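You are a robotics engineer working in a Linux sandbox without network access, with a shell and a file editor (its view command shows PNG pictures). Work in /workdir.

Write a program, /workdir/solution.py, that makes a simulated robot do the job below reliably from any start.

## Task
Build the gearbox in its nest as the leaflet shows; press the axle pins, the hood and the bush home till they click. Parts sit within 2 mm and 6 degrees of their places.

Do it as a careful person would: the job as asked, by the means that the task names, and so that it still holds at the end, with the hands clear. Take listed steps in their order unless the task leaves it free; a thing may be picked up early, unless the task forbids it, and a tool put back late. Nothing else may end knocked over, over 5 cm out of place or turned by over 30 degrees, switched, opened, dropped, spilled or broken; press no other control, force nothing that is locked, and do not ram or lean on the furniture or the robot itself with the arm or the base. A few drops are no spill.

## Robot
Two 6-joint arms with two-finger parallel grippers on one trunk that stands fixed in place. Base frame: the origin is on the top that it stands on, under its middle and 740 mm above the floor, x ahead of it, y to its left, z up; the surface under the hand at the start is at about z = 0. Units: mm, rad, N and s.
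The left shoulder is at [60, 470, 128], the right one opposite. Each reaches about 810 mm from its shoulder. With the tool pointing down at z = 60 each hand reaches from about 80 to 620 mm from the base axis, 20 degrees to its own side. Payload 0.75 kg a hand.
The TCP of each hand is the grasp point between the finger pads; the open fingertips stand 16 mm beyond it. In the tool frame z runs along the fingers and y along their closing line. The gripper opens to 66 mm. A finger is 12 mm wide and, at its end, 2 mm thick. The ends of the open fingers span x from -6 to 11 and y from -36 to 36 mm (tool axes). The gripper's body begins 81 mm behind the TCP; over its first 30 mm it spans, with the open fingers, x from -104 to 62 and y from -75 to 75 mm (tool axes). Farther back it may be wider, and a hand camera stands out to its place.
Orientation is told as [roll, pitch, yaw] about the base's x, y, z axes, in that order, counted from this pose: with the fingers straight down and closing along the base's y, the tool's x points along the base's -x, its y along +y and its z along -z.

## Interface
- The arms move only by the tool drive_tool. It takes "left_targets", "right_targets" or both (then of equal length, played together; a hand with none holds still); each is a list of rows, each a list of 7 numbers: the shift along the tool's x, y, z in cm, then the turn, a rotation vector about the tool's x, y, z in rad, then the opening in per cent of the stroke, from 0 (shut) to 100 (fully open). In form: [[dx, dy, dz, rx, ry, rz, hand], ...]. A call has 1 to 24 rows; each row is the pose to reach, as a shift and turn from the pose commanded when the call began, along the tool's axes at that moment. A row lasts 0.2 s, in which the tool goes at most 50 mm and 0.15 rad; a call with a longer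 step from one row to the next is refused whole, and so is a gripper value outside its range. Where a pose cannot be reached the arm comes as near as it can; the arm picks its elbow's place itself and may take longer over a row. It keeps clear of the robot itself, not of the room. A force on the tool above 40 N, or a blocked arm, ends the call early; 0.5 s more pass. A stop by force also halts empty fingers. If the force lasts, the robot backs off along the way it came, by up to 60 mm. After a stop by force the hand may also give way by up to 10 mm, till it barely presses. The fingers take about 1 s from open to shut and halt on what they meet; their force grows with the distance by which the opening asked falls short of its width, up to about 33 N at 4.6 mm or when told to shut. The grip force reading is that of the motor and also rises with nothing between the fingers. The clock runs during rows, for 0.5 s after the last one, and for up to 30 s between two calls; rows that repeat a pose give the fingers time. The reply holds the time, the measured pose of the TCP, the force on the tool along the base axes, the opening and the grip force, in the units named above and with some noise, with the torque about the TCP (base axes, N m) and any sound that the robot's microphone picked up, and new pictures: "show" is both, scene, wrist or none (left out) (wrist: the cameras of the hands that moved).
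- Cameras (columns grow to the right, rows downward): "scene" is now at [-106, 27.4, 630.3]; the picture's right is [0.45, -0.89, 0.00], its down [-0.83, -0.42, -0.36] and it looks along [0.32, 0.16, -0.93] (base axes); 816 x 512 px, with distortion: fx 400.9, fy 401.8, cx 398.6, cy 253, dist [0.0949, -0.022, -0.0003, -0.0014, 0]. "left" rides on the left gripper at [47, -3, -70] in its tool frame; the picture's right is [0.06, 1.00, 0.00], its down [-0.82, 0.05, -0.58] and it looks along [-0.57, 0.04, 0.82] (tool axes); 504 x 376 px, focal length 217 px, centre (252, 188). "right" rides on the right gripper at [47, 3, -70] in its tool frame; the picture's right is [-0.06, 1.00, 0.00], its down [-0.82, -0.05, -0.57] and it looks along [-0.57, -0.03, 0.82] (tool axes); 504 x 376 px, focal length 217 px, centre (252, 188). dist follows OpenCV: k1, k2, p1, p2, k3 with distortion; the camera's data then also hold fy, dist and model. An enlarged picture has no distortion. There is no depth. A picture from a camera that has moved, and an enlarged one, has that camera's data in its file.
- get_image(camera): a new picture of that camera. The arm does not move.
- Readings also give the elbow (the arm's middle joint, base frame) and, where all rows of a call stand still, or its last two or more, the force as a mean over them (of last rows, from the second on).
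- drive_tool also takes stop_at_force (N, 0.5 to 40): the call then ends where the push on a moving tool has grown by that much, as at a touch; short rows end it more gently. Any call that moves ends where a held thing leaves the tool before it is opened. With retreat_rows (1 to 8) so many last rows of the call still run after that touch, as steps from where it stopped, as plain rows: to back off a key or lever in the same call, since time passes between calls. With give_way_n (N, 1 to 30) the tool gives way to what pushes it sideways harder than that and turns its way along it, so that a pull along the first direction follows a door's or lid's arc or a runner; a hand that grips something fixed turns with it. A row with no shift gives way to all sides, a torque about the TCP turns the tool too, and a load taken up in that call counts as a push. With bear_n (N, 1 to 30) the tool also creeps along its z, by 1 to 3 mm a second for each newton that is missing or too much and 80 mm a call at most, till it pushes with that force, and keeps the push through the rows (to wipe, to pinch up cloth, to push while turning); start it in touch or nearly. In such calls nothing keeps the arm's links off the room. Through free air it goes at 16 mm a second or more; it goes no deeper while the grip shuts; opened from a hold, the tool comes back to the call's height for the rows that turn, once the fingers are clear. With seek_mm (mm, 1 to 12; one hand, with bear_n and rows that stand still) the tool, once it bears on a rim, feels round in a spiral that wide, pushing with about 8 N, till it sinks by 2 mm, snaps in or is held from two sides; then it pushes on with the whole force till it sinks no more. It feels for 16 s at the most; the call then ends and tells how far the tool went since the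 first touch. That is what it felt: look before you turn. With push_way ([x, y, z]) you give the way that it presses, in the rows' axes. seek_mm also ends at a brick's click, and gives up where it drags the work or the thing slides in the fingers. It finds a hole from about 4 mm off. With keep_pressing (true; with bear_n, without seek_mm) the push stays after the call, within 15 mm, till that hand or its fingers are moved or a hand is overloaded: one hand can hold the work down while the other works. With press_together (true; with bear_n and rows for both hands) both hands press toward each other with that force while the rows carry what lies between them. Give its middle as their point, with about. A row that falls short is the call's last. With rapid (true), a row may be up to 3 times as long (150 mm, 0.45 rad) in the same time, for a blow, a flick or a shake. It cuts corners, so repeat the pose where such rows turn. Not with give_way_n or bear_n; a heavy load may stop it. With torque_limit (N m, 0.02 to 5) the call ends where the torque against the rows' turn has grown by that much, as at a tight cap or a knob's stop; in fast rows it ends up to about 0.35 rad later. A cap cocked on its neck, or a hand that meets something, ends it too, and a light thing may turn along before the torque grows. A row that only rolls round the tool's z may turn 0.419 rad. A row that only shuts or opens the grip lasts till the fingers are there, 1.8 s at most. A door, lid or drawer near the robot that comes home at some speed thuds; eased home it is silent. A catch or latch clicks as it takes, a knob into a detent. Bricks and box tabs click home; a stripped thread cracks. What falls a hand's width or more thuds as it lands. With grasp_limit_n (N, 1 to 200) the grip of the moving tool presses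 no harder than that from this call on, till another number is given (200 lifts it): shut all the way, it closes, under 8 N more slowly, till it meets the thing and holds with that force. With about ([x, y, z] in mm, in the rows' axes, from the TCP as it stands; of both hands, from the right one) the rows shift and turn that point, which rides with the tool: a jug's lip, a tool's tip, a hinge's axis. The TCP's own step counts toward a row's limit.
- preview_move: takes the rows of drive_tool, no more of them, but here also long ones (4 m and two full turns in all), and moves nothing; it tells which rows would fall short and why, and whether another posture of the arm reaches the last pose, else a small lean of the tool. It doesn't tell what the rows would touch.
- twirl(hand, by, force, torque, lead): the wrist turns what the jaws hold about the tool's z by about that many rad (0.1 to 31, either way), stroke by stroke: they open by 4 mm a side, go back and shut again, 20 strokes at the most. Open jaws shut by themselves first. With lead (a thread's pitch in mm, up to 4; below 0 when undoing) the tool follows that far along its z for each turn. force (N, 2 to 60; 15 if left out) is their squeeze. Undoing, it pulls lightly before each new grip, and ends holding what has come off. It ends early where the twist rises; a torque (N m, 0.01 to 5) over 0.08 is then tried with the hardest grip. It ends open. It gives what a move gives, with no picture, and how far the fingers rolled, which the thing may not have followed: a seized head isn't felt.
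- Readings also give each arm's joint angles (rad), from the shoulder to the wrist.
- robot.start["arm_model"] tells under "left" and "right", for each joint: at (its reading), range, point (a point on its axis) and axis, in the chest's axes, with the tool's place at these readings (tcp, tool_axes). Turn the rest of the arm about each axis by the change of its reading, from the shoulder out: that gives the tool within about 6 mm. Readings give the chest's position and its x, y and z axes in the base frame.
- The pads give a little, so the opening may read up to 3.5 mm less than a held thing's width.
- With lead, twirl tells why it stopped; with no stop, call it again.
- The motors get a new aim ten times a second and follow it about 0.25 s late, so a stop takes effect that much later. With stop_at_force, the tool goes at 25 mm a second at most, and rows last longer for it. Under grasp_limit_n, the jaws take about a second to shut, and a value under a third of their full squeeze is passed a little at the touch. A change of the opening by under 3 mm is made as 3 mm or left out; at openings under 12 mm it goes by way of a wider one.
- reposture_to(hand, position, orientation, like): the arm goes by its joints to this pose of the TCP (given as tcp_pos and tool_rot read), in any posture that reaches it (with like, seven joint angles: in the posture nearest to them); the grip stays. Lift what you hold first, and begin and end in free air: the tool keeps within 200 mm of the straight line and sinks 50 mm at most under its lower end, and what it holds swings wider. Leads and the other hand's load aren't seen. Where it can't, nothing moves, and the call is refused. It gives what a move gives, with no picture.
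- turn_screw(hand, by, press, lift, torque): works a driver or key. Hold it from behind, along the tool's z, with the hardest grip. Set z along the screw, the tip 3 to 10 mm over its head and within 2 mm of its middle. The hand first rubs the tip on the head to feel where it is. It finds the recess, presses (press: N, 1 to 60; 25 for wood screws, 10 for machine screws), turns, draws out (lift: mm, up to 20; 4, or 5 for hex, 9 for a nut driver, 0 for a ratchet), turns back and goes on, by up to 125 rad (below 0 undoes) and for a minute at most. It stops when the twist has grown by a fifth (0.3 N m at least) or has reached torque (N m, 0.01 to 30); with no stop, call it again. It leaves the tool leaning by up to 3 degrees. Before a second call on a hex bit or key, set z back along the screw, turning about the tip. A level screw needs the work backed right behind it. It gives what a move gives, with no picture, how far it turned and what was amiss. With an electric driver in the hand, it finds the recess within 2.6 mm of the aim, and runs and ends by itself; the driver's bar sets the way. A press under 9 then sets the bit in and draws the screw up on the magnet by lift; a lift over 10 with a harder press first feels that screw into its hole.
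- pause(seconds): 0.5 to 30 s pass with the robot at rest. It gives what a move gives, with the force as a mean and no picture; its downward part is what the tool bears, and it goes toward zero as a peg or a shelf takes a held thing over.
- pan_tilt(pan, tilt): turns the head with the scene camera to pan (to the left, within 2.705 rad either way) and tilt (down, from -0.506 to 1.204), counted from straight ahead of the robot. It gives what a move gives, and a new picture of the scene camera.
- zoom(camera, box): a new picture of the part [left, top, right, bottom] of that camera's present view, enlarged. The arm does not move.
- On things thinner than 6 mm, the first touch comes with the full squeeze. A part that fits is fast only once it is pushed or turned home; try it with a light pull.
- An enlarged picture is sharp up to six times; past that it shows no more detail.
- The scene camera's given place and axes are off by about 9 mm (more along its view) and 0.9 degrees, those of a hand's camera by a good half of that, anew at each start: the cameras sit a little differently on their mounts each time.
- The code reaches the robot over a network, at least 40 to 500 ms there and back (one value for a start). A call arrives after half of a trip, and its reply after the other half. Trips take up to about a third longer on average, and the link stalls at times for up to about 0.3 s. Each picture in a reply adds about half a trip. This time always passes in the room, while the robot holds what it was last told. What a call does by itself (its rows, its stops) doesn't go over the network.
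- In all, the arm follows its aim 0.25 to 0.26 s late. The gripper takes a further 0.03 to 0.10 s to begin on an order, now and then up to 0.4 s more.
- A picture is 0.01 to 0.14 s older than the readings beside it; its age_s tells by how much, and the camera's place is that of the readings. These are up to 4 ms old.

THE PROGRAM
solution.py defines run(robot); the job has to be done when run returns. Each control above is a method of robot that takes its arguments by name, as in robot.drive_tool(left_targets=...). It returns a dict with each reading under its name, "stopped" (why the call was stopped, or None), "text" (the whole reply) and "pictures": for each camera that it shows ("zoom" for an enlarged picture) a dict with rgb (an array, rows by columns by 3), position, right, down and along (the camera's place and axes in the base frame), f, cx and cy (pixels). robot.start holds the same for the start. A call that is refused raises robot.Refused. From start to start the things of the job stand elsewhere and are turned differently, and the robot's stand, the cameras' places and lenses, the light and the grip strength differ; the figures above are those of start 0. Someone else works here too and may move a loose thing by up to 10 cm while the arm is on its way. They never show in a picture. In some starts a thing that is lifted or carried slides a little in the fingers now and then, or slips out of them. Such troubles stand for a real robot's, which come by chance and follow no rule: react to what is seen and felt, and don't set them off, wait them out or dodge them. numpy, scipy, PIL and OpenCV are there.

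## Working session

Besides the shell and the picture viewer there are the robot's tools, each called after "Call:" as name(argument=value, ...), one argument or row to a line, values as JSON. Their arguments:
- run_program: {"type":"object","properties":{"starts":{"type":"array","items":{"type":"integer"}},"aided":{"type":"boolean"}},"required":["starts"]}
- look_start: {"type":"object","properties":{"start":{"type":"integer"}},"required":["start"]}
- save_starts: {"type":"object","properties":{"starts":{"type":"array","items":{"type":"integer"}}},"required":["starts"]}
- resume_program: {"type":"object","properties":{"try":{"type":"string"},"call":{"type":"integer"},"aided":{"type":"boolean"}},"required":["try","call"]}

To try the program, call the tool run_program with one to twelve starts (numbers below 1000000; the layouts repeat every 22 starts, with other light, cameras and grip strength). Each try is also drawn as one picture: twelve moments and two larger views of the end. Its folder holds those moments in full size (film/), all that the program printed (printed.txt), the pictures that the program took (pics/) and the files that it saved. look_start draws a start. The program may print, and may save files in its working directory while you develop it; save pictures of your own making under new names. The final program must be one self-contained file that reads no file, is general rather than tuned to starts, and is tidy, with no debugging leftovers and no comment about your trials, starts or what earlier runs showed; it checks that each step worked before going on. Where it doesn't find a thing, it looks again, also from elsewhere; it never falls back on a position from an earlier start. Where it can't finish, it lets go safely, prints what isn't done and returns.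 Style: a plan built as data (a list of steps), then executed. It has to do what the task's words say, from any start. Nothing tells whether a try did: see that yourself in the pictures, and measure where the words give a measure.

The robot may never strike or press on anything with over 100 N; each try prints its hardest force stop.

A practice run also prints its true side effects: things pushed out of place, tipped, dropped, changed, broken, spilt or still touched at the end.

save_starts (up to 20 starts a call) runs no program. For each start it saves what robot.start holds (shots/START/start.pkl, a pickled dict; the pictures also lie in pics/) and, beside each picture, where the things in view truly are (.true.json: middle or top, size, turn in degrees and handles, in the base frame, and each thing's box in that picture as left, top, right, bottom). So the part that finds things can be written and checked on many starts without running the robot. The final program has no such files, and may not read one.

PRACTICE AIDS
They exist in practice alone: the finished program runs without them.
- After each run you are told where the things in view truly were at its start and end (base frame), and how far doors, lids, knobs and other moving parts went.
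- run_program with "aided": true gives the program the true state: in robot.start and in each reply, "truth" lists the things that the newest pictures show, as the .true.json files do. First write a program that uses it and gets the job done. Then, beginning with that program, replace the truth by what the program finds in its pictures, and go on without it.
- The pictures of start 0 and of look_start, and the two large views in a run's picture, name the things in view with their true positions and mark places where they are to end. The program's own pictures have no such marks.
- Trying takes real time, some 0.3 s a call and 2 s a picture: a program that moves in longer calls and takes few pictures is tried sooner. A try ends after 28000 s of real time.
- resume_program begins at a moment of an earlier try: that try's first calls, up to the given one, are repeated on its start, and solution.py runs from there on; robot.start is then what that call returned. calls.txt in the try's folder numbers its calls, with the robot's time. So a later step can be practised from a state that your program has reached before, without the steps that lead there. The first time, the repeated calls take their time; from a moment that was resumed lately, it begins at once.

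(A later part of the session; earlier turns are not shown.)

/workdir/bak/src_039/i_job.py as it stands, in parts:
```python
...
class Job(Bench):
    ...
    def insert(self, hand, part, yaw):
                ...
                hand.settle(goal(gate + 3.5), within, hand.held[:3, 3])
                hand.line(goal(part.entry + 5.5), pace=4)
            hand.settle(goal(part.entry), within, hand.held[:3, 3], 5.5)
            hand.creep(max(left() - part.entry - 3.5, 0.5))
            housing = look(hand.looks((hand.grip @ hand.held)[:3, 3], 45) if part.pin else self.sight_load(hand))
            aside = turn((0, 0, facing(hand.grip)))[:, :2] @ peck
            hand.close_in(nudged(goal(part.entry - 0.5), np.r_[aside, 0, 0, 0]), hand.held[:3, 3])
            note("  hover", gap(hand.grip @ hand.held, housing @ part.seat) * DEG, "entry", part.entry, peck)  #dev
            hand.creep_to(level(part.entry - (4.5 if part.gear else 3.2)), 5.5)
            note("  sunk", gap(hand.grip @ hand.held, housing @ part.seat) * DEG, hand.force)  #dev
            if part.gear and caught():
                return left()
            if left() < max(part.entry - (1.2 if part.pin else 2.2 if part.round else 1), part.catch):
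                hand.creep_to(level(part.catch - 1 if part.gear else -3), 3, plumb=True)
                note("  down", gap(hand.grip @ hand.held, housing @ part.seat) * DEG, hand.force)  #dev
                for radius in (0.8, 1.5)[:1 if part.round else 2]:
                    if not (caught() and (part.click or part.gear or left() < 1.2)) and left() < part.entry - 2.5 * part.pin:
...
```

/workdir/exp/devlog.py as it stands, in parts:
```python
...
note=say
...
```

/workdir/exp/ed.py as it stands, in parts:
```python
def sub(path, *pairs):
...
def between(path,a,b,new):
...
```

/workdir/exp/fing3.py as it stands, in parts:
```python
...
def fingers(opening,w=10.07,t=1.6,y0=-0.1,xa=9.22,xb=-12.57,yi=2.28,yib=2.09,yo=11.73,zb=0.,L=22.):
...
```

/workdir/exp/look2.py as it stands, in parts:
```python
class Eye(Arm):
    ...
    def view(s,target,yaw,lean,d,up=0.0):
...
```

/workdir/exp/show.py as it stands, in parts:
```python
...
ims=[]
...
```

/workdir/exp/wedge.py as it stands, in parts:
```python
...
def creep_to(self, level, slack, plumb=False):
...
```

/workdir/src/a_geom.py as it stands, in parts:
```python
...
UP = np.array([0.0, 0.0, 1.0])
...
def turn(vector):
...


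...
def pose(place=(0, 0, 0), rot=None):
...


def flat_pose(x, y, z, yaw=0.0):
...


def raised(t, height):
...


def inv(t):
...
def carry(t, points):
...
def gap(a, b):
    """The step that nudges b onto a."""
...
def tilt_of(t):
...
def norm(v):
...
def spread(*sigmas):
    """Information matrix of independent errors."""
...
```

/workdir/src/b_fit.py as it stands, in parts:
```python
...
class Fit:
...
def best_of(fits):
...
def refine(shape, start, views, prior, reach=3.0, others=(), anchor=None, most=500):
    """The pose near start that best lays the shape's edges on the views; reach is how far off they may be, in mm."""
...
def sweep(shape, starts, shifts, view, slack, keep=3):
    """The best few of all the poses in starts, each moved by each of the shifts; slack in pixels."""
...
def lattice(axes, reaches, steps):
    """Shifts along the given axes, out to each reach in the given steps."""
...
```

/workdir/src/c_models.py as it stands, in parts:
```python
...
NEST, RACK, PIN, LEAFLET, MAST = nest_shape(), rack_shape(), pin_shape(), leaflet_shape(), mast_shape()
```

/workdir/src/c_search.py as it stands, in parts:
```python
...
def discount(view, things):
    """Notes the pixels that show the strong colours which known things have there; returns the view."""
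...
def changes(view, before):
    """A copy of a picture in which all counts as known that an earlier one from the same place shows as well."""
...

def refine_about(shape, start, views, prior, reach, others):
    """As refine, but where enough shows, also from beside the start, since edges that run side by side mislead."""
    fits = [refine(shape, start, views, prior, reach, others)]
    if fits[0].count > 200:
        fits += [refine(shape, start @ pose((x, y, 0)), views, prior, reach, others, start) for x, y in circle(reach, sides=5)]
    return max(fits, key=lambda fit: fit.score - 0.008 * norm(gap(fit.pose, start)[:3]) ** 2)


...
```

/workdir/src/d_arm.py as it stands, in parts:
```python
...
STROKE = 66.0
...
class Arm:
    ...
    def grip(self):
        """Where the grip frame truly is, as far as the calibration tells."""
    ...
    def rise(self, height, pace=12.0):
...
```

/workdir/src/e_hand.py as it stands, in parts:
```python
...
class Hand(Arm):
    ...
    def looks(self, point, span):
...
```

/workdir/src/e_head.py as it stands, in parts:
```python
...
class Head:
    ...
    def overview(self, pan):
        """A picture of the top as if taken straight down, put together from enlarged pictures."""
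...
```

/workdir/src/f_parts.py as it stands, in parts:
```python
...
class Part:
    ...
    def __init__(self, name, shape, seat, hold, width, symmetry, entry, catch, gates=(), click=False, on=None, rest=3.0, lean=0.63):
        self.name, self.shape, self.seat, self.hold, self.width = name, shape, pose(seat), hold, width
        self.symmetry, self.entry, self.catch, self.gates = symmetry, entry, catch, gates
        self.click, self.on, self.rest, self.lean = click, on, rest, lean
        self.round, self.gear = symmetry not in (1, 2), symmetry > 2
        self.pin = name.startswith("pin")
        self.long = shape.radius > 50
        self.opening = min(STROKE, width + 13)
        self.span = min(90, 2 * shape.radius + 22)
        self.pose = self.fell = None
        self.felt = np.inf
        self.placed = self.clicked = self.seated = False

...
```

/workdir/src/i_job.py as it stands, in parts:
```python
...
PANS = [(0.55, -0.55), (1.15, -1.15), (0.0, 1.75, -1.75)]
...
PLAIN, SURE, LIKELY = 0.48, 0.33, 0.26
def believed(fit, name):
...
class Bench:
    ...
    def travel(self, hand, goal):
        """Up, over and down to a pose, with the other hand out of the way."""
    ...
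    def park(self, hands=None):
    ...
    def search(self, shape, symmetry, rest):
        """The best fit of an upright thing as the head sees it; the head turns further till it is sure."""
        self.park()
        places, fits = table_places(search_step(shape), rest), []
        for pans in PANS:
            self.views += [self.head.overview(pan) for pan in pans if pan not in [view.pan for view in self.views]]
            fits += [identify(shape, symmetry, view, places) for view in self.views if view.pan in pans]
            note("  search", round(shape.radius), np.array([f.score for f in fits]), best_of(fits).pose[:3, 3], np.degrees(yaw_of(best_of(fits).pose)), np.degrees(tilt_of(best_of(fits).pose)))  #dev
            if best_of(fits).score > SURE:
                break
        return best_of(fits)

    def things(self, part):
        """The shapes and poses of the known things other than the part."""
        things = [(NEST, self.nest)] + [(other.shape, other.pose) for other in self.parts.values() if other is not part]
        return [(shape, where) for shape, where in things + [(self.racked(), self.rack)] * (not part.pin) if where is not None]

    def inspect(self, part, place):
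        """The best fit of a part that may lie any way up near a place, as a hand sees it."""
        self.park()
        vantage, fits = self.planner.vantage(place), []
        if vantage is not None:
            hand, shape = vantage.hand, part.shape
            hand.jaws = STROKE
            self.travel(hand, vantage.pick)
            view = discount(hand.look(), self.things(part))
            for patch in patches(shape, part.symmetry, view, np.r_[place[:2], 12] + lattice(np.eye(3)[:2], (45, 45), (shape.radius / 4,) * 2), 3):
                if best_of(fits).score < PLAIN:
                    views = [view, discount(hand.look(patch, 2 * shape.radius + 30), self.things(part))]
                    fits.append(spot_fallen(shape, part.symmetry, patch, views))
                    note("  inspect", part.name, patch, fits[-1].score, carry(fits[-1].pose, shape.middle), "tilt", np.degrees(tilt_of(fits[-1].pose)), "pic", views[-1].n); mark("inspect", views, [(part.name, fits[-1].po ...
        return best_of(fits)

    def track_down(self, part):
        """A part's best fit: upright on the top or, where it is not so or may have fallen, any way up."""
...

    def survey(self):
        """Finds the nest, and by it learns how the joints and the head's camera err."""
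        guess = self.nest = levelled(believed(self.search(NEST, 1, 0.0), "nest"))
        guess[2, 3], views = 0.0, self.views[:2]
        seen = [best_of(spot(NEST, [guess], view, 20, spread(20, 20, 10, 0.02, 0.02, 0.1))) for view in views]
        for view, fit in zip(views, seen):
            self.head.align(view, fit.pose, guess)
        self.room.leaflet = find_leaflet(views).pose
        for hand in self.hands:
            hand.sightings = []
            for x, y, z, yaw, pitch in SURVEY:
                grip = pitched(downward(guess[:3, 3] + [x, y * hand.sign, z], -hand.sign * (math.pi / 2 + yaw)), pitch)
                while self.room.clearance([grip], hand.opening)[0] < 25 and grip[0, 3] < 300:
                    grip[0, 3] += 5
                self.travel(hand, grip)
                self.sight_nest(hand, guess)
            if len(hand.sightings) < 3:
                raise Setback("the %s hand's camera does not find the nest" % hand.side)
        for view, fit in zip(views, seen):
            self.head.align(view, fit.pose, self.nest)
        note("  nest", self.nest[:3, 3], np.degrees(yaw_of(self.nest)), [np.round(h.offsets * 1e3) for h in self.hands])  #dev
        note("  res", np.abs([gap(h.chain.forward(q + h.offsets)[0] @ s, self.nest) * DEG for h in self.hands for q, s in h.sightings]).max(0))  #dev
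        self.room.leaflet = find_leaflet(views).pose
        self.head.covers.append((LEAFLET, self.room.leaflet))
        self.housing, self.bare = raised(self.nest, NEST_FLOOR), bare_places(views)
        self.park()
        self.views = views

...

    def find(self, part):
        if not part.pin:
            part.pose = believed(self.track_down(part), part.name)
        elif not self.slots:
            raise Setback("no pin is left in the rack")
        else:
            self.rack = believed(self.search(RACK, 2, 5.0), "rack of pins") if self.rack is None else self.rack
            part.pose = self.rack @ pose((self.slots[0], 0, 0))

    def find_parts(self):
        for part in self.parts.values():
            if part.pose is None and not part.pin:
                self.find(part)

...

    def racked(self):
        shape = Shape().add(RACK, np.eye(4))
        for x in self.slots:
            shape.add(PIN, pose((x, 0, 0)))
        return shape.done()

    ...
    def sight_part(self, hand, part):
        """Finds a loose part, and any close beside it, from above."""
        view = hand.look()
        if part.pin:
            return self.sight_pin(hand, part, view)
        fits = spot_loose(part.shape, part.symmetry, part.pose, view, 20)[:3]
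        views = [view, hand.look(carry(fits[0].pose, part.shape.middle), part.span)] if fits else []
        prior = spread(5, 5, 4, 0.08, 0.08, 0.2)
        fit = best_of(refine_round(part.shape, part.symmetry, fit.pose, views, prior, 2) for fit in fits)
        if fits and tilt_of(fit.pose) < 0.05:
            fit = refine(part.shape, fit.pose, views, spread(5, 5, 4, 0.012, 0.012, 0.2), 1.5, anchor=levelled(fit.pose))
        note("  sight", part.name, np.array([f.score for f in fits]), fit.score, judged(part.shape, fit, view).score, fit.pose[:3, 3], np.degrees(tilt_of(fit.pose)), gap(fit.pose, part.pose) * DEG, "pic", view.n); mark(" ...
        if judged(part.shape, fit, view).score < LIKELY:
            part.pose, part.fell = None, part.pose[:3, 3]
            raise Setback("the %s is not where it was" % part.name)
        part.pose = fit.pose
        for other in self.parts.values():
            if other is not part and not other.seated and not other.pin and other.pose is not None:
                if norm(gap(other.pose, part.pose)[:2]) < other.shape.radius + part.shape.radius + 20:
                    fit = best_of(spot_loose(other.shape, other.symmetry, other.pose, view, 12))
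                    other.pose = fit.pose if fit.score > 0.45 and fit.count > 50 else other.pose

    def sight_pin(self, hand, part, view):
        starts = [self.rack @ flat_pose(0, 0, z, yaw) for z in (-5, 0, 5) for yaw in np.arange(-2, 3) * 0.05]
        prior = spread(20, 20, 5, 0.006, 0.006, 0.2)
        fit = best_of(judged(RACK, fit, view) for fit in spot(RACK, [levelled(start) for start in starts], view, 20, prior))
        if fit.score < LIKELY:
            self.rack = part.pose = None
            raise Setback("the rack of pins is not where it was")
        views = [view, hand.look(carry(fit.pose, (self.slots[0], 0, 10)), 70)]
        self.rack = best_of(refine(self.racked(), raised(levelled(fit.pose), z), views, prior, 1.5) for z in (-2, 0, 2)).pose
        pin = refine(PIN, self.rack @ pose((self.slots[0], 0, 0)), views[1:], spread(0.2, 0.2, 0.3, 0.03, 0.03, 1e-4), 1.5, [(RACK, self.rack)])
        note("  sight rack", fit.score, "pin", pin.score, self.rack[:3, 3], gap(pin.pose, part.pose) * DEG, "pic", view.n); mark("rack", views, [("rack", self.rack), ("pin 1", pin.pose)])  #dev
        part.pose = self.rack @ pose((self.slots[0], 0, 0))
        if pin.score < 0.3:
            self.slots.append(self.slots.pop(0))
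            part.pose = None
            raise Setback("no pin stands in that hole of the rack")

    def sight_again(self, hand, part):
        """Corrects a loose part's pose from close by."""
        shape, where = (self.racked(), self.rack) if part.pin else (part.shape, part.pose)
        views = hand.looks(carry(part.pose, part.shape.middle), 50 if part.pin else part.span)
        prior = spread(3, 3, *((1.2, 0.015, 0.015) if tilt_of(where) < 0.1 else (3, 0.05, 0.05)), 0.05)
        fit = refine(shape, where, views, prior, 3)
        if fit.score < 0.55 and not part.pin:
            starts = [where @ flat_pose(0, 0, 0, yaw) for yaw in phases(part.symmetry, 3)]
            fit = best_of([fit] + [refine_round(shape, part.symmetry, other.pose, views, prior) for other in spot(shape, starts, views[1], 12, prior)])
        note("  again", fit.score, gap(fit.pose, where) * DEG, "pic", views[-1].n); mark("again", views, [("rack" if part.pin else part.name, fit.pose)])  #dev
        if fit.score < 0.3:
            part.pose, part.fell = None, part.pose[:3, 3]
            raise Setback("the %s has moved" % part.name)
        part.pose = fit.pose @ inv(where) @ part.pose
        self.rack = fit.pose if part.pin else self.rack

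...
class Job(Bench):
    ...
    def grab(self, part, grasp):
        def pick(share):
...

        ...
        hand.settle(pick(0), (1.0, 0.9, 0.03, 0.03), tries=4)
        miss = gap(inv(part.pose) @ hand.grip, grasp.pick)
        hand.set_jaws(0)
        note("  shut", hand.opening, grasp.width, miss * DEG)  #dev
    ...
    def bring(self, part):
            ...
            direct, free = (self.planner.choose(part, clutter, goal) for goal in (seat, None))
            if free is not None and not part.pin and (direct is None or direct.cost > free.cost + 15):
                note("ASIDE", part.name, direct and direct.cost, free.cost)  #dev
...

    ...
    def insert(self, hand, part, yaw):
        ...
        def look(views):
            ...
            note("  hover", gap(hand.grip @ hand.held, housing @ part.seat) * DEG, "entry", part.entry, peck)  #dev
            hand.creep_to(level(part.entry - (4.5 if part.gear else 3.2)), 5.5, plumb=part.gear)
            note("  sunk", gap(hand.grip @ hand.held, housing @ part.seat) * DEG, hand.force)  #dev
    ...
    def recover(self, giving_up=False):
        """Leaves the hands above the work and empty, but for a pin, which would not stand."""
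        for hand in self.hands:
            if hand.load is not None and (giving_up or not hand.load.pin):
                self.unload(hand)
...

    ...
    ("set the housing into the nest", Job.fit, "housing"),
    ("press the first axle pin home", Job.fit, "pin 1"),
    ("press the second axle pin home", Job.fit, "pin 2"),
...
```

Call:
run_program(
  starts=[139,145,138,134,128,130,131,132,133,141],
)

```text
start 139: the program ran to its end; ended at 1053 s after 804 calls; force stops 0; side effects: none; picture: runs/040_start139/film.png
truly, at the start (base frame, mm): gear housing middle [307.0, -276.0, 15.0], turned -63.0 degrees; white gear middle [169.0, 196.0, 18.0], turned 116.0 degrees; yellow gear middle [143.0, 250.0, 18.0], turned 116.0 degrees; red gear middle [195.0, 142.0, 18.0], turned 116.0 degrees; output gear middle [47.0, 336.0, 10.0], turned -152.0 degrees; worm motor middle [-13.0, -103.0, 8.0], turned -81.0 degrees; motor driver board middle [201.0, -123.0, 7.0], turned -171.0 degrees; gearbox hood middle [-158.0, 235.0, 10.0], turned 179.0 degrees; output bush middle [183.0, -80.0, 6.0], turned -128.0 degrees; gear parts board middle [128.0, 177.0, 9.0], turned 116.0 degrees; housing parts board middle [65.0, -265.0, 6.0], turned 90.0 degrees
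truly, at the end (base frame, mm): gear housing middle [80.0, -30.0, 23.0], turned 90.0 degrees; output gear middle [81.0, 13.0, 38.0], turned -75.0 degrees; gearbox hood middle [80.0, -30.0, 28.0], turned 90.0 degrees; output bush middle [81.0, 13.0, 42.0], turned -173.0 degrees; gear parts board middle [128.0, 179.0, 9.0], turned 116.0 degrees; housing parts board middle [65.0, -265.0, 6.0], turned 90.0 degrees
The gearbox is built.

start 145: the program ran to its end; ended at 987 s after 857 calls; force stops 0; side effects: none; picture: runs/040_start145/film.png
truly, at the start (base frame, mm): gear housing middle [6.0, -151.0, 20.0], turned -87.0 degrees; white gear middle [215.0, 247.0, 18.0], turned 79.0 degrees; yellow gear middle [227.0, 306.0, 18.0], turned 79.0 degrees; red gear middle [203.0, 189.0, 18.0], turned 79.0 degrees; output gear middle [188.0, -2.0, 16.0], turned 155.0 degrees; worm motor middle [324.0, -145.0, 8.0], turned -177.0 degrees; motor driver board middle [247.0, -56.0, 7.0], turned -122.0 degrees; gearbox hood middle [-41.0, 280.0, 10.0], turned 179.0 degrees; output bush middle [239.0, -146.0, 6.0], turned 66.0 degrees; housing parts board middle [90.0, -183.0, 6.0], turned 100.0 degrees; gear parts board middle [171.0, 256.0, 9.0], turned 79.0 degrees
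truly, at the end (base frame, mm): gear housing middle [130.0, 20.0, 23.0], turned 90.0 degrees; output gear middle [131.0, 63.0, 38.0], turned 157.0 degrees; gearbox hood middle [130.0, 20.0, 28.0], turned 90.0 degrees; output bush middle [131.0, 63.0, 42.0], turned 82.0 degrees; gear parts board middle [170.0, 258.0, 9.0], turned 79.0 degrees; housing parts board middle [90.0, -183.0, 6.0], turned 100.0 degrees
The gearbox is built.

start 138: the program ran to its end; ended at 940 s after 761 calls; force stops 0; side effects: none; picture: runs/040_start138/film.png
truly, at the start (base frame, mm): gear housing middle [314.0, -185.0, 15.0], turned -80.0 degrees; white gear middle [257.0, 170.0, 18.0], turned 101.0 degrees; yellow gear middle [245.0, 229.0, 18.0], turned 101.0 degrees; red gear middle [269.0, 111.0, 18.0], turned 101.0 degrees; output gear middle [256.0, 283.0, 10.0], turned 130.0 degrees; worm motor middle [67.0, -333.0, 8.0], turned 27.0 degrees; motor driver board middle [36.0, -94.0, 12.0], turned -92.0 degrees; gearbox hood middle [-86.0, 280.0, 10.0], turned -101.0 degrees; output bush middle [272.0, -58.0, 6.0], turned -73.0 degrees; gear parts board middle [213.0, 161.0, 9.0], turned 101.0 degrees; housing parts board middle [66.0, -168.0, 6.0], turned 96.0 degrees
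truly, at the end (base frame, mm): gear housing middle [80.0, 70.0, 23.0], turned 90.0 degrees; output gear middle [80.0, 114.0, 38.0], turned 91.0 degrees; gearbox hood middle [80.0, 70.0, 28.0], turned 90.0 degrees; output bush middle [81.0, 113.0, 42.0], turned -97.0 degrees; gear parts board middle [213.0, 161.0, 9.0], turned 102.0 degrees; housing parts board middle [66.0, -168.0, 6.0], turned 96.0 degrees
The gearbox is built.

start 134: the program ran to its end; ended at 1254 s after 819 calls; force stops 2, the hardest at 42 N; side effects: none; picture: runs/040_start134/film.png
truly, at the start (base frame, mm): gear housing middle [189.0, -81.0, 18.0], turned -11.0 degrees; white gear middle [227.0, 273.0, 18.0], turned 116.0 degrees; yellow gear middle [201.0, 327.0, 18.0], turned 116.0 degrees; red gear middle [252.0, 219.0, 18.0], turned 116.0 degrees; output gear middle [-167.0, 278.0, 10.0], turned -92.0 degrees; worm motor middle [72.0, -267.0, 9.0], turned 73.0 degrees; motor driver board middle [74.0, -99.0, 12.0], turned 44.0 degrees; gearbox hood middle [-47.0, 317.0, 10.0], turned 67.0 degrees; output bush middle [-35.0, 91.0, 6.0], turned 97.0 degrees; gear parts board middle [186.0, 254.0, 9.0], turned 116.0 degrees; housing parts board middle [58.0, -158.0, 6.0], turned 88.0 degrees
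truly, at the end (base frame, mm): gear housing middle [80.0, 70.0, 23.0], turned 90.0 degrees; output gear middle [80.0, 113.0, 38.0], turned 65.0 degrees; gearbox hood middle [80.0, 70.0, 28.0], turned 90.0 degrees; output bush middle [81.0, 113.0, 42.0], turned 53.0 degrees; gear parts board middle [188.0, 254.0, 9.0], turned 116.0 degrees; housing parts board middle [58.0, -158.0, 6.0], turned 88.0 degrees
Setback: the yellow gear does not go home
The gearbox is built.

start 128: the program ran to its end; ended at 856 s after 710 calls; force stops 0; side effects: none; picture: runs/040_start128/film.png
truly, at the start (base frame, mm): gear housing middle [101.0, -212.0, 20.0], turned 23.0 degrees; white gear middle [225.0, 279.0, 18.0], turned 79.0 degrees; yellow gear middle [237.0, 338.0, 18.0], turned 79.0 degrees; red gear middle [214.0, 220.0, 18.0], turned 79.0 degrees; output gear middle [104.0, 78.0, 24.0], turned -66.0 degrees; worm motor middle [244.0, -17.0, 8.0], turned 134.0 degrees; motor driver board middle [141.0, -64.0, 17.0], turned -123.0 degrees; gearbox hood middle [-197.0, 204.0, 10.0], turned 11.0 degrees; output bush middle [186.0, -307.0, 11.0], turned -129.0 degrees; gear parts board middle [181.0, 287.0, 9.0], turned 79.0 degrees; housing parts board middle [156.0, -248.0, 6.0], turned 109.0 degrees
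truly, at the end (base frame, mm): gear housing middle [130.0, 20.0, 23.0], turned 90.0 degrees; output gear middle [130.0, 62.0, 38.0], turned -51.0 degrees; gearbox hood middle [130.0, 20.0, 28.0], turned 90.0 degrees; output bush middle [131.0, 63.0, 42.0], turned -67.0 degrees; gear parts board middle [183.0, 286.0, 9.0], turned 79.0 degrees; housing parts board middle [156.0, -248.0, 6.0], turned 109.0 degrees
The gearbox is built.

start 130: the program ran to its end; ended at 955 s after 641 calls; force stops 0; side effects: none; picture: runs/040_start130/film.png
truly, at the start (base frame, mm): gear housing middle [11.0, -246.0, 20.0], turned -116.0 degrees; white gear middle [147.0, 237.0, 18.0], turned 97.0 degrees; yellow gear middle [140.0, 296.0, 18.0], turned 97.0 degrees; red gear middle [155.0, 177.0, 18.0], turned 97.0 degrees; output gear middle [262.0, 207.0, 10.0], turned 110.0 degrees; worm motor middle [317.0, -186.0, 8.0], turned 2.0 degrees; motor driver board middle [37.0, -124.0, 12.0], turned 20.0 degrees; gearbox hood middle [-114.0, 218.0, 10.0], turned 19.0 degrees; output bush middle [283.0, 99.0, 6.0], turned -25.0 degrees; gear parts board middle [103.0, 231.0, 9.0], turned 97.0 degrees; housing parts board middle [82.0, -203.0, 6.0], turned 84.0 degrees
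truly, at the end (base frame, mm): gear housing middle [130.0, 20.0, 23.0], turned 90.0 degrees; output gear middle [131.0, 63.0, 38.0], turned 83.0 degrees; gearbox hood middle [130.0, 20.0, 28.0], turned 90.0 degrees; output bush middle [131.0, 63.0, 42.0], turned -53.0 degrees; gear parts board middle [103.0, 232.0, 9.0], turned 97.0 degrees; housing parts board middle [82.0, -203.0, 6.0], turned 84.0 degrees
The gearbox is built.

start 131: the program ran to its end; ended at 1035 s after 766 calls; force stops 0; side effects: none; picture: runs/040_start131/film.png
truly, at the start (base frame, mm): gear housing middle [163.0, -209.0, 20.0], turned -57.0 degrees; white gear middle [186.0, 151.0, 18.0], turned 60.0 degrees; yellow gear middle [216.0, 203.0, 18.0], turned 60.0 degrees; red gear middle [156.0, 99.0, 18.0], turned 60.0 degrees; output gear middle [107.0, -3.0, 23.0], turned 1.0 degrees; worm motor middle [20.0, -261.0, 8.0], turned -149.0 degrees; motor driver board middle [186.0, -44.0, 7.0], turned 143.0 degrees; gearbox hood middle [-92.0, 268.0, 10.0], turned 59.0 degrees; output bush middle [274.0, -20.0, 6.0], turned -175.0 degrees; housing parts board middle [191.0, -246.0, 6.0], turned 121.0 degrees; gear parts board middle [147.0, 173.0, 9.0], turned 60.0 degrees
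truly, at the end (base frame, mm): gear housing middle [80.0, -30.0, 23.0], turned 90.0 degrees; output gear middle [81.0, 13.0, 38.0], turned -67.0 degrees; gearbox hood middle [80.0, -30.0, 28.0], turned 90.0 degrees; output bush middle [81.0, 13.0, 42.0], turned 129.0 degrees; housing parts board middle [191.0, -246.0, 6.0], turned 121.0 degrees; gear parts board middle [147.0, 174.0, 9.0], turned 60.0 degrees
The gearbox is built.

start 132: the program ran to its end; ended at 1195 s after 729 calls; force stops 0; side effects: none; picture: runs/040_start132/film.png
truly, at the start (base frame, mm): gear housing middle [14.0, -171.0, 20.0], turned 179.0 degrees; white gear middle [120.0, 200.0, 18.0], turned 90.0 degrees; yellow gear middle [120.0, 260.0, 18.0], turned 90.0 degrees; red gear middle [120.0, 140.0, 18.0], turned 90.0 degrees; output gear middle [188.0, 216.0, 10.0], turned -162.0 degrees; worm motor middle [108.0, -213.0, 13.0], turned -78.0 degrees; motor driver board middle [194.0, -18.0, 7.0], turned 44.0 degrees; gearbox hood middle [-114.0, 224.0, 10.0], turned 16.0 degrees; output bush middle [217.0, -83.0, 6.0], turned -90.0 degrees; gear parts board middle [75.0, 200.0, 9.0], turned 90.0 degrees; housing parts board middle [42.0, -239.0, 6.0], turned 79.0 degrees
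truly, at the end (base frame, mm): gear housing middle [80.0, -30.0, 23.0], turned 90.0 degrees; output gear middle [81.0, 14.0, 38.0], turned -90.0 degrees; gearbox hood middle [80.0, -30.0, 28.0], turned 90.0 degrees; output bush middle [81.0, 13.0, 42.0], turned -128.0 degrees; gear parts board middle [74.0, 197.0, 9.0], turned 91.0 degrees; housing parts board middle [42.0, -239.0, 6.0], turned 79.0 degrees
Setback: the motor is not where it was
The gearbox is built.

start 133: the program ran to its end; ended at 1089 s after 807 calls; force stops 0; side effects: none; picture: runs/040_start133/film.png
truly, at the start (base frame, mm): gear housing middle [157.0, -162.0, 20.0], turned 168.0 degrees; white gear middle [170.0, 205.0, 18.0], turned 87.0 degrees; yellow gear middle [173.0, 265.0, 18.0], turned 87.0 degrees; red gear middle [167.0, 145.0, 18.0], turned 87.0 degrees; output gear middle [117.0, 90.0, 24.0], turned 135.0 degrees; worm motor middle [70.0, -322.0, 13.0], turned 50.0 degrees; motor driver board middle [96.0, -29.0, 21.0], turned 171.0 degrees; gearbox hood middle [-32.0, 285.0, 10.0], turned -114.0 degrees; output bush middle [230.0, -243.0, 6.0], turned 64.0 degrees; gear parts board middle [125.0, 208.0, 9.0], turned 87.0 degrees; housing parts board middle [65.0, -225.0, 6.0], turned 83.0 degrees
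truly, at the end (base frame, mm): gear housing middle [130.0, 20.0, 23.0], turned 90.0 degrees; output gear middle [130.0, 62.0, 38.0], turned 117.0 degrees; gearbox hood middle [130.0, 20.0, 28.0], turned 90.0 degrees; output bush middle [131.0, 63.0, 42.0], turned 98.0 degrees; gear parts board middle [126.0, 209.0, 9.0], turned 87.0 degrees; housing parts board middle [65.0, -225.0, 6.0], turned 83.0 degrees
Setback: the output gear is not where it was
The gearbox is built.

start 141: the program ran to its end; ended at 911 s after 770 calls; force stops 0; side effects: none; picture: runs/040_start141/film.png
truly, at the start (base frame, mm): gear housing middle [59.0, -207.0, 20.0], turned -24.0 degrees; white gear middle [169.0, 222.0, 18.0], turned 88.0 degrees; yellow gear middle [171.0, 282.0, 18.0], turned 88.0 degrees; red gear middle [167.0, 162.0, 18.0], turned 88.0 degrees; output gear middle [-21.0, 129.0, 10.0], turned -83.0 degrees; worm motor middle [89.0, -338.0, 8.0], turned 43.0 degrees; motor driver board middle [174.0, 83.0, 18.0], turned 2.0 degrees; gearbox hood middle [-46.0, 233.0, 10.0], turned 6.0 degrees; output bush middle [195.0, -198.0, 11.0], turned 46.0 degrees; housing parts board middle [142.0, -175.0, 6.0], turned 99.0 degrees; gear parts board middle [124.0, 224.0, 9.0], turned 88.0 degrees
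truly, at the end (base frame, mm): gear housing middle [130.0, 20.0, 23.0], turned 90.0 degrees; output gear middle [130.0, 63.0, 38.0], turned -112.0 degrees; gearbox hood middle [130.0, 20.0, 28.0], turned 90.0 degrees; output bush middle [131.0, 63.0, 42.0], turned 52.0 degrees; housing parts board middle [142.0, -175.0, 6.0], turned 99.0 degrees; gear parts board middle [124.0, 222.0, 9.0], turned 88.0 degrees
Setback: the bush is not where it was
The gearbox is built.
```

```bash
cd /workdir; cp -r src bak/src_040; for s in 139 145 138 134 128 130 131 132 133 141; do echo $s $(grep -o "snap\|pop\|SECURE\|passed its limit" runs/040_start$s/out.txt); done; grep -v "settle\|creep\|other\|  asm\|  plan" runs/040_start134/out.txt | awk '/== put the yellow/,/== put the red/' | cut -c1-150; grep -B6 -A3 "passed its limit" runs/040_start134/out.txt | grep -v "settle\|creep" | cut -c1-130
```

```text
139 snap snap snap pop snap snap snap
145 snap snap snap pop snap snap snap
138 snap snap snap pop SECURE SECURE snap snap snap
134 snap snap snap pop snap pop SECURE SECURE passed its limit passed its limit SECURE snap snap snap
128 snap snap snap snap snap
130 snap snap snap snap snap
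131 snap snap snap snap snap
132 snap snap snap pop snap snap snap
133 snap snap snap pop SECURE SECURE snap snap snap
141 snap snap snap snap snap
== put the yellow gear on its pin call 451 clock 672.4
  sight yellow gear [0.51 0.48 0.47] 0.84 0.6 [205.2  328.58  11.47] 0.14 [-0.67  0.13  0.43 -0.46 -0.84  0.55] pic 136
  again 0.83 [ 0.07 -0.28  0.04  0.03  0.09 -0.02] pic 139
  shut 10.1 13.0 [-0.38 -0.63  0.78  0.35  0.03  0.17]
  held 0.81 520 [  0.1    0.05  -0.42   0.16   0.33 -12.64] pic 141
  held 0.84 509 [-0.05  0.02  0.01  0.08 -0.27  0.17] pic 143
  hover [-0.11 -0.76 16.92  0.57  0.12  0.27] entry 15.2 (0, 0)
  sunk [-0.37 -0.8  10.11  1.15  0.24  0.21] [-0.7  6.8  0.9]
  seat 0.83 624 [-0.14 -0.32  5.14 -1.62  0.57 -0.11] pic 145
   ! 505 drive_tool None pop []
  press 6 [1.32 2.23 2.58 0.7  0.03 0.03] [ 0.2 -0.7 12.5]
  seat 0.68 606 [ 0.28  0.2   2.44 -5.13  1.98  0.05] pic 149
  press 6 [ 1.27  2.23  2.06  0.91 -0.44  0.65] [ 0.4  4.2 13.3]
  seat 0.66 598 [ 0.3   0.32  2.35 -5.24  2.   -0.3 ] pic 153
SETBACK the yellow gear does not go home
  sight yellow gear [0.46 0.42 0.38] 0.81 0.65 [84.46 72.14 22.98] 6.96 [-0.06 -1.41  0.47 -6.59  2.24 -1.06] pic 154
  again 0.8 [ 0.18  0.34  0.22  0.53  0.09 -0.26] pic 157
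  shut 10.1 13.0 [ 0.38  0.52  0.04 -0.03 -0.09 -0.14]
  held 0.84 509 [-0.    0.   -0.23  0.41  1.11  0.3 ] pic 159
  held 0.85 514 [ 0.   -0.   -0.03  0.15 -0.04 -0.04] pic 161
  hover [ 0.01 -0.88 17.16 -0.1   0.18  0.37] entry 15.2 (0, 0)
  sunk [ 0.2  -1.02  9.94  0.53  0.16  0.36] [-1.1  4.9  2.2]
  seat 0.83 587 [ 0.3  -0.13  0.42  0.09 -0.26  1.52] pic 163
SECURE pin 2 2.88
  press 6 [ 0.01 -0.53 -1.13 -0.63  0.14 -0.05] [ 0.  -5.4 15.3]
  press 11 [ 0.11 -0.33 -1.53 -0.63  0.14  0.  ] [-0.4  0.5 20.4]
SECURE pin 2 0
  press 6 [ 0.14 -1.46 -0.55  0.35  0.09  0.24] [-0.2 -5.3 20.4]
  press 11 [ 1.24 -1.8  -0.74  0.18  0.09  0.35] [ 1.2 -7.6 29. ]
  wiggled [ 2.03 -1.4  -1.14  0.17  0.09  0.58] [ 1.3 -0.7 27.4]
  press 16 [ 0.56 -0.35 -0.74  0.4  -0.02  0.58] [ 0.2 -5.7 34.3]
   ! 612 drive_tool stopped in row 6 (left hand): the force on the tool passed its limit at 42 N (the readings are from after the  None []
  wiggled [-0.37 -1.48 -0.43 -0.06 -0.01  0.57] [ 0.4 -2.8  5. ]
   ! 613 drive_tool stopped in row 6 (left hand): the force on the tool passed its limit at 40 N (the readings are from after the  None []
  press 21 [-1.67 -0.01 -0.75  0.05  0.5   0.65] [-1.   3.4  5.7]
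  wiggled [ 0.12 -2.36 -0.14 -0.52  0.49  0.75] [ 1.  -2.   4.3]
SECURE pin 1 7.0
   ! 632 drive_tool None snap []
  press 6 [ 0.04 -0.14 -1.32  1.82 -0.16  0.1 ] [-1.   4.1 16.6]
== put the red gear on its pin call 636 clock 978.1
  press 16 [ 0.56 -0.35 -0.74  0.4  -0.02  0.58] [ 0.2 -5.7 34.3]
   ! 612 drive_tool stopped in row 6 (left hand): the force on the tool passed its limit at 42 N (the readings are from after the 
  wiggled [-0.37 -1.48 -0.43 -0.06 -0.01  0.57] [ 0.4 -2.8  5. ]
   ! 613 drive_tool stopped in row 6 (left hand): the force on the tool passed its limit at 40 N (the readings are from after the 
  press 21 [-1.67 -0.01 -0.75  0.05  0.5   0.65] [-1.   3.4  5.7]
  wiggled [ 0.12 -2.36 -0.14 -0.52  0.49  0.75] [ 1.  -2.   4.3]
SECURE pin 1 7.0
```

```bash
cd /workdir && cat > exp/gearlog <<'EOF'
#!/bin/bash
for d in /workdir/runs/$1*; do echo -n "${d##*start}"; awk "/== put the $2/{f=1;next} /^==/{f=0} f" $d/out.txt | awk '/  hover/{f=1} f' | grep -v "settle\|asm\|plan" | sed 's/ entry.*//; s/   ! [0-9]* drive_tool None//; s/ \[\]//' | awk '{if($1=="creep") printf " c%s", $3; else if($1=="hover"||$1=="sunk"){gsub(/[\[\]]/," "); printf " %s(%s %s %s)",$1,$2,$3,$4; if($1=="sunk") printf " F(%s %s %s)",$8,$9,$10} else if($1=="seat"){gsub(/[\[\]]/," "); printf " seat%s",$6} else printf " %s",$1}'; echo; done
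EOF
chmod +x exp/gearlog; exp/gearlog 040 white | cut -c1-210; exp/gearlog 040 yellow | cut -c1-140;  exp/gearlog 040 red | cut -c1-140
```

```text
128 hover(-0. -0.16 21.9) c2.28 c0.59 c8.21 sunk(-0.15 -0.67 10.81) F(-0.9 12.1 0.) seat0.9
130 hover(-0.2 -0.27 21.68) c1.3 c3.64 c2.12 sunk(-0.31 -0.01 14.61) F(-1. 6.5 1.9) seat0.4
131 hover(0.05 -0.28 19.6) c0.92 c5.2 sunk(0.22 0.22 13.49) F(0. 17.6 -0.7) seat0.43
132 hover(0.45 0.28 21.14) c0.65 c0.94 pop c5.19 sunk(0.65 -2.59 14.35) F(0. -2. 7.3) snap seat0.11
133 hover(0.19 -0.93 21.56) c2.49 pop c5.03 sunk(-0.29 -2.16 14.04) F(-1.3 2.5 2.) seat1.13 SECURE c5.64 press press SECURE c0.55 c0.1 snap press
134 hover(-0.09 -0.51 21.55) c2.11 pop c4.72 sunk(-0.36 -0.24 14.73) F(-0.2 6.5 1.2) snap seat0.12
138 hover(0.22 -0.04 20.26) pop c2.2 c2.0 c1.3 sunk(0.71 -1.31 14.76) F(-1.3 4.1 3.) seat0.39 SECURE c3.47 c3.08 c1.68 c2.28 press SECURE c0.5 snap c-0.01
139 hover(0.11 -0.02 20.89) c1.84 pop c3.68 sunk(0.28 -1.65 15.36) F(0.1 -0.8 3.5) snap seat-0.01
141 hover(0.23 -0. 20.38) c2.09 c5.29 sunk(-0.1 0.28 13.) F(-0.8 11.8 0.7) seat0.79
145 hover(-0.37 1.06 22.03) c2.39 pop c4.92 sunk(-0.1 1.71 14.73) F(-1.6 10.5 0.7) snap seat0.96
128 hover(0.36 -0.39 17.12) c1.98 c5.24 sunk(0.61 -1.43 9.9) F(-1.2 5.4 2.5) seat0.42
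130 hover(-0.13 -0.31 15.18) c4.34 sunk(-0.22 -0.53 10.84) F(-1.4 6.7 1.1) seat0.16
131 hover(0.38 -0.53 16.59) c2.56 c2.11 c2.57 sunk(0.76 -0.96 9.35) F(-1. 8.2 1.2) seat-0.26
132 hover(-0.09 -0.59 16.36) c1.79 c6.12 sunk(-0.09 -0.56 8.45) F(-3.3 13.7 -0.3) seat4.98 c1.48 c4.3 c0.1 press seat0.4
133 hover(-0.22 -0.46 16.81) c2.57 c2.3 c3.66 sunk(-0.31 -0.54 8.28) F(-0.5 9. 1.1) seat0.47
134 hover(-0.11 -0.76 16.92) c2.6 c4.21 sunk(-0.37 -0.8 10.11) F(-0.7 6.8 0.9) seat5.14 c2.1 c1.31 c1.21 pop press seat2.44 c2.43 c0.9 c0.2 
138 hover(0.33 -0.62 16.95) c1.01 c4.97 sunk(0.67 -1.17 10.98) F(-0.9 2.6 2.2) seat0.57
139 hover(0.61 -1. 16.71) c1.78 c3.73 sunk(0.54 -1.06 11.2) F(-0.9 6.2 1.1) seat-0.21
141 hover(-0.36 -0.57 16.57) c1.35 c3.84 c0.3 sunk(-0.07 -1.9 11.08) F(-0.1 3.7 3.3) seat0.67
145 hover(-0.3 -0.89 16.18) c0.99 c3.99 c1.41 sunk(-0.31 -0.63 9.79) F(-1.8 11. -0.7) seat0.41
128 hover(-0.29 -0.32 12.04) c2.84 c2.57 c0.82 sunk(-0.62 -0.72 5.82) F(-0.2 1.5 3.6) seat-0.17
130 hover(-0.21 -0.36 11.53) c1.49 c7.29 sunk(-0.14 0.45 2.74) F(-0.8 7.3 2.) seat-0.39
131 hover(-0.22 -0.37 11.64) c4.66 c1.48 sunk(-0.63 -0.46 5.5) F(-0.3 5.4 2.2) seat-0.22
132 hover(0.33 -0.15 11.1) c1.41 c0.89 c5.8 sunk(0.11 -0.71 3.) F(-0.7 5.1 1.3) seat-0.43
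133 hover(-0.45 0.22 10.82) c1.79 c4.94 sunk(-0.95 -0.01 4.09) F(0.4 5.2 1.3) seat-0.1
134 hover(-0.32 -0.82 11.01) c0.99 c6.22 sunk(-0.24 -0.95 3.8) F(-0.2 4.5 3.4) seat0.16
138 hover(0.14 -0.64 11.52) c0.5 c0.5 sunk(0.45 -2.12 10.52) F(0.4 5.9 11.2) held hover(0.51 -0.25 11.18) c1.2 c5.38 sunk(0.42 -0.32 4.6) F(
139 hover(0.69 -1.2 9.42) c0.3 c0.35 sunk(0.23 -2.28 8.77) F(-0.7 8.1 6.8) held hover(-0.19 -0.91 11.4) c1.59 c0.79 c0.72 sunk(-0.2 -2.07 8.
141 hover(0.31 -0.4 11.55) c1.39 c5.26 sunk(0.25 -0.31 4.89) F(0.6 4.7 2.1) seat-0.04
145 hover(0.06 -0.35 12.54) c1.78 c2.79 c2.31 sunk(-0.05 -0.58 5.66) F(-1.7 4.2 1.5) seat0.45
```

```bash
cd /workdir && for g in white yellow red output; do for r in 031 036 039; do exp/gearlog $r $g; done | grep hover | awk -v g=$g '{n++; if($0~/held/) m++; if($0~/press/ && $0!~/SECURE/) p++; if($0~/pop/) q++; if($0~/SECURE/) s++} END{print g,n,"missed",m+0,"pressed",p+0,"pop",q+0,"secure",s+0}'; done; for r in 031 036 039 040; do for g in white yellow red output; do exp/gearlog $r $g | grep "press" | grep -v SECURE | sed "s/^/$g /" | cut -c1-200; done; done; ./r exp/show.py 040_start134 o145 o149 o153 o163; sed -n '/^def gear_shape/,/^def output_gear/p' src/c_models.py
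```

```text
white 20 missed 0 pressed 0 pop 6 secure 1
yellow 20 missed 0 pressed 0 pop 0 secure 0
red 20 missed 0 pressed 0 pop 0 secure 0
output 20 missed 0 pressed 0 pop 0 secure 0
yellow 132 hover(-0.09 -0.59 16.36) c1.79 c6.12 sunk(-0.09 -0.56 8.45) F(-3.3 13.7 -0.3) seat4.98 c1.48 c4.3 c0.1 press seat0.4
output 145 hover(0.21 -0.62 9.44) c1.29 c1.89 c0.49 sunk(0.61 -1.55 5.77) F(-0.9 3.9 11.1) c1.81 down seat1.85 c1.81 c1.1 press seat0.33
def gear_shape(teeth, colour):
    return wheel(teeth, 2.24, colour).lathe([(6.6, 3.8), (6.6, 9.8)], colour, rough=True, sides=12).decal(circle(2.24), 9.8, BLACK).done()


def output_gear_shape():
```

View /workdir/v/a.png

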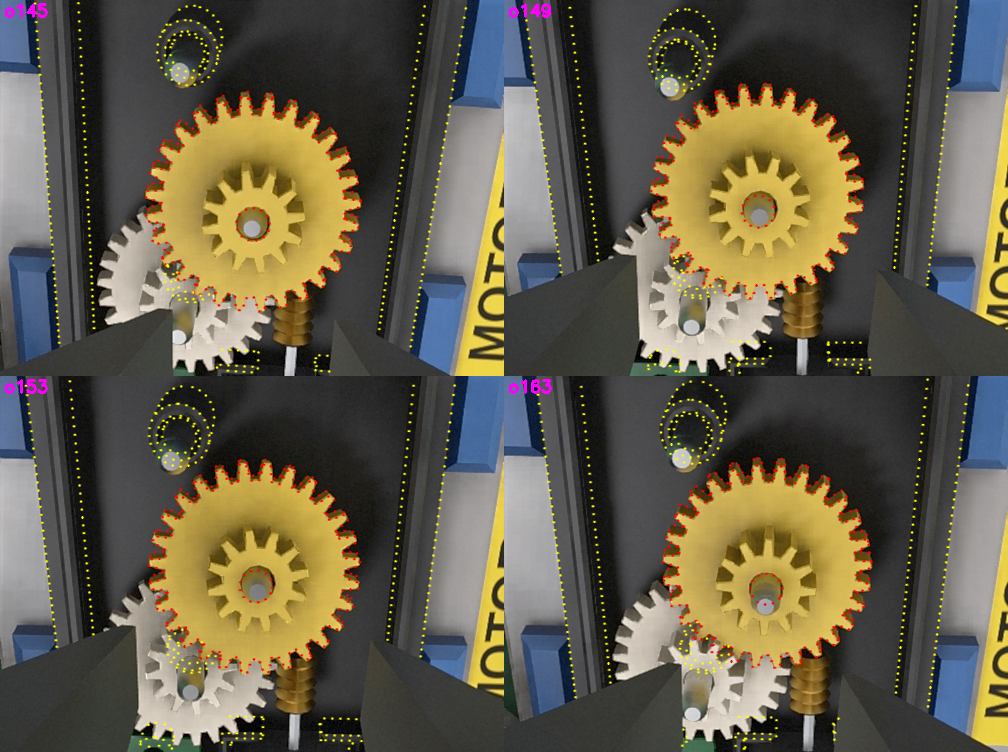

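```bash
cd /workdir && cat > /tmp/p.py <<'EOF'
from ed import *
sub('i_job.py','''(4.5 if part.gear else 3.2)), 5.5, plumb=part.gear)''','''(4.5 if part.gear else 3.2)), 5.5)''')
sub('f_parts.py','''        self.pin = name.startswith("pin")''','''        self.pin = self.racked = name.startswith("pin")''')
sub('c_search.py','''def refine_about(''','''def specks(view, before):
    """The places of small things that a picture shows, and an earlier one from the same place does not."""
    marks = cv2.dilate((changes(view, before).known < 0.5).astype(np.uint8), np.ones((7, 7), np.uint8))
    _, _, sizes, middles = cv2.connectedComponentsWithStats(marks)
    rays = np.c_[(middles - [view.cx, view.cy]) / view.f, np.ones(len(middles))] @ view.frame[:3, :3].T
    places = view.frame[:3, 3] + rays * ((8 - view.frame[2, 3]) / rays[:, 2:])
    return list(places[(sizes[:, cv2.CC_STAT_AREA] > 70) & (sizes[:, 2:4].max(1) < 70)])


def spot_pin(place, views, others):
    """The best fit of a loose pin that stands or lies near a place; edges that run on past its ends count against it."""
    fits, shifts = [], lattice(np.eye(3)[:2], (16, 16), (0.5, 0.5))
    standing = [pose((*place[:2], z)) for z in (0, 5, 10)]
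    lying = [flat_pose(*place[:2], z, yaw) @ pose(rot=turn((0, math.pi / 2, 0))) @ pose(-PIN.middle) for z in (2, 12) for yaw in np.arange(36) * math.pi / 36]
    for starts, slant in ((standing, 0.02), (lying, 0.08)):
        for start in sweep(PIN, starts, shifts, views[-1], 4, 8):
            fit = refine(PIN, start, views, spread(6, 6, 6, slant, slant, 0.2), 1.5, others)
            beyond = min(refine(PIN, fit.pose @ pose(way * 26 * UP), views, spread(*[1e-3] * 6), 0.3, others).score for way in (1, -1))
            fits.append(Fit(fit.pose, (fit.score - 0.7 * beyond) * fit.count / (fit.count + 20), fit.count))
    return best_of(fits)


def refine_about(''')
sub('i_job.py','''        return [(shape, where) for shape, where in things + [(self.racked(), self.rack)] * (not part.pin) if where is not None]
''','''        return [(shape, where) for shape, where in things + [(self.stock(), self.rack)] * (not part.racked) if where is not None]
''','''    def racked(self):
''','''    def stock(self):
        """The rack with the pins that are left in it."""
''','''refine(self.racked(), raised(''','''refine(self.stock(), raised(''',
'''        shape, where = (self.racked(), self.rack) if part.pin else (part.shape, part.pose)''','''        shape, where = (self.stock(), self.rack) if part.racked else (part.shape, part.pose)''',
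'''        if fit.score < 0.55 and not part.pin:''','''        if fit.score < 0.55 and not part.racked:''',
'''[("rack" if part.pin else part.name, fit.pose)]''','''[("rack" if part.racked else part.name, fit.pose)]''',
'''        self.rack = fit.pose if part.pin else self.rack''','''        self.rack = fit.pose if part.racked else self.rack''',
'''        if part.pin:
            return self.sight_pin(hand, part, view)
''','''        if part.pin:
            return self.sight_rack(hand, part, view) if part.racked else None
''','''    def sight_pin(self, hand, part, view):
''','''    def sight_rack(self, hand, part, view):
''','''        if part.pin:
            self.slots.pop(0)
''','''        if part.racked:
            part.racked, self.slots = False, self.slots[1:]
''','''        if part.pin:
            hand.rise(10)
''','''        if part.pin and grasp.upright:
            hand.rise(10)
''','''        miss = gap(inv(part.pose) @ hand.grip, grasp.pick)
''','''        if part.pin and not grasp.upright:
            hand.creep_to(pick(0)[2, 3] - 1.5, 1.5)
        miss = gap(inv(part.pose) @ hand.grip, grasp.pick)
''','''            if free is not None and not part.pin and (''','''            if free is not None and not part.racked and (''',
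'''(giving_up or not hand.load.pin):''','''(giving_up or not (hand.load.pin and hand.grasp.upright)):''',
'''        """Leaves the hands above the work and empty, but for a pin, which would not stand."""''','''        """Leaves the hands above the work and empty, but for an upright pin, which is safer in the fingers."""''',
'''    def survey(self):
''','''    def memorize(self):
        """Takes pictures of the top in which a small thing that falls later will stand out."""
        self.park()
        self.head.first.update({pan: self.head.overview(pan) for pan in PANS[0]})

    def track_pin(self, part):
        """The best fit of a pin that has fallen: below the place where it was lost, or where the head sees something new."""
        self.park()
        fell, fit = part.fell, Fit(np.eye(4))
        places = [place for pan in PANS[0] for place in specks(self.head.overview(pan), self.head.first[pan])]
        places = [fell] + sorted(places, key=lambda place: norm(place - fell))
        note("  specks", np.round(places).tolist())  #dev
        places = [place for k, place in enumerate(places) if all(norm(place[:2] - other[:2]) > 9 for other in places[:k])]
        taken = [other.pose[:3, 3] for other in self.parts.values() if other.pin and other.seated]
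        taken += [carry(self.rack, (x, 0, 0)) for x in self.slots]
        for place in places[:12]:
            hand = self.overlook(place) if fit.score < PLAIN else None
            if hand is not None:
                found = spot_pin(place, hand.looks(np.r_[place[:2], 10], 65), self.things(part))
                note("  inspect", part.name, place, found.score, carry(found.pose, PIN.middle), "tilt", np.degrees(tilt_of(found.pose)), "pic", len(PICS) - 1); FITS.append(dict(tag="pin", views=[(n, PICS[n]["frame"]) for n in (len(PICS) - 2, len(PICS) - 1)], items=[(part.name, found.pose)], place=place, others=[(s is NEST, len(s.a), w) for s, w in self.things(part)]))  #dev
                if tilt_of(found.pose) > 0.3 or all(norm(found.pose[:2, 3] - other[:2]) > 6 for other in taken):
                    fit = best_of([fit, found])
        return fit

    def survey(self):
''')
between('i_job.py','    def inspect(self','''            view = discount(hand.look(), self''','''    def overlook(self, place):
        """Brings a hand's camera over a place, if it can; returns that hand."""
        self.park([hand for hand in self.hands if norm(hand.grip[:2, 3] - place[:2]) > 150])
        vantage = self.planner.vantage(place)
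        if vantage is not None:
            vantage.hand.jaws = STROKE
            self.travel(vantage.hand, vantage.pick)
            return vantage.hand

    def inspect(self, part, place):
        """The best fit of a part that may lie any way up near a place, as a hand sees it."""
        hand, shape, fits = self.overlook(place), part.shape, []
        if hand is not None:
''')
sub('i_job.py','''        self.park([hand for hand in self.hands if norm(hand.grip[:2, 3] - place[:2]) > 150])
''','''        self.park()
''')
between('i_job.py','    def find(self, part):','    def find_parts(self','''    def find(self, part):
        if part.racked:
            self.rack = believed(self.search(RACK, 2, 5.0), "rack of pins") if self.rack is None else self.rack
            part.pose = self.rack @ pose((self.slots[0], 0, 0))
        else:
            part.pose = believed(self.track_pin(part) if part.pin else self.track_down(part), part.name)

''')
sub('i_job.py','''    ("press the first axle pin home"''','''    ("look over the top", Job.memorize),
    ("press the first axle pin home"''')
EOF
./r /tmp/p.py; ./build exp/devlog.py; grep -n "racked()\|\.first" src/*.py; cat exp/drop.py; cat /tmp/cfg.py
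```

```text
src/e_head.py:22:        self.slants, self.first = {}, {}
src/e_head.py:43:        self.first.setdefault(pan, top)
src/i_job.py:94:            view = view if fell is None else changes(view, self.head.first[view.pan])
src/i_job.py:104:        self.head.first.update({pan: self.head.overview(pan) for pan in PANS[0]})
src/i_job.py:110:        places = [place for pan in PANS[0] for place in specks(self.head.overview(pan), self.head.first[pan])]

# dev: drops parts on purpose
_rs=None; WANT=None
_trav=Bench.travel
def _drop_travel(self,hand,goal):
    global _rs,WANT
    if _rs is None:
        _rs=np.random.RandomState(int(abs(self.robot.start['right_tcp_pos'][0]*1000+self.robot.start['left_tcp_pos'][1]*10))%99991+SEED)
        WANT=list(_rs.choice(POOL,COUNT,replace=False)); say('WILL DROP',WANT)
    part=hand.load
    if part is not None and part.name in WANT and hand.grasp.upright:
        WANT.remove(part.name)
        load=hand.burden(); start,above=cruising(hand.grip,load),cruising(goal,load)
        route=self.room.route(hand,start,above,hand.opening,load); k=int(len(route)*_rs.uniform(*SHARE))+1
        path=hand.angles_along(steps(hand.grip,start,14)+route[:k+2]); self.views=[]
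        say('DROP',part.name,route[k-1][:3,3])
        if len(path)>3: hand.follow(path[:-3])
        hand.jaws=min(66,hand.grasp.width+12)
        hand.follow(path[-3:])
    return _trav(self,hand,goal)
Bench.travel=_drop_travel
_insp=Bench.inspect
def _inspect(self,part,place):
    f=_insp(self,part,place)
    if 'truth' in self.robot.start:
        for t in self.robot.robot.get_image(camera='scene').get('truth',[]):
            if part.name.split()[0] in t['name'] and 'parts board' not in t['name']: say('   TRUTH',t['name'],t['centre'],'tilt',t.get('tilt'))
    return f
Bench.inspect=_inspect
SEED=0; COUNT=4; SHARE=(0.25,0.8); POOL=['motor','driver board','white gear','yellow gear','red gear','output gear','bush','hood','housing']
```

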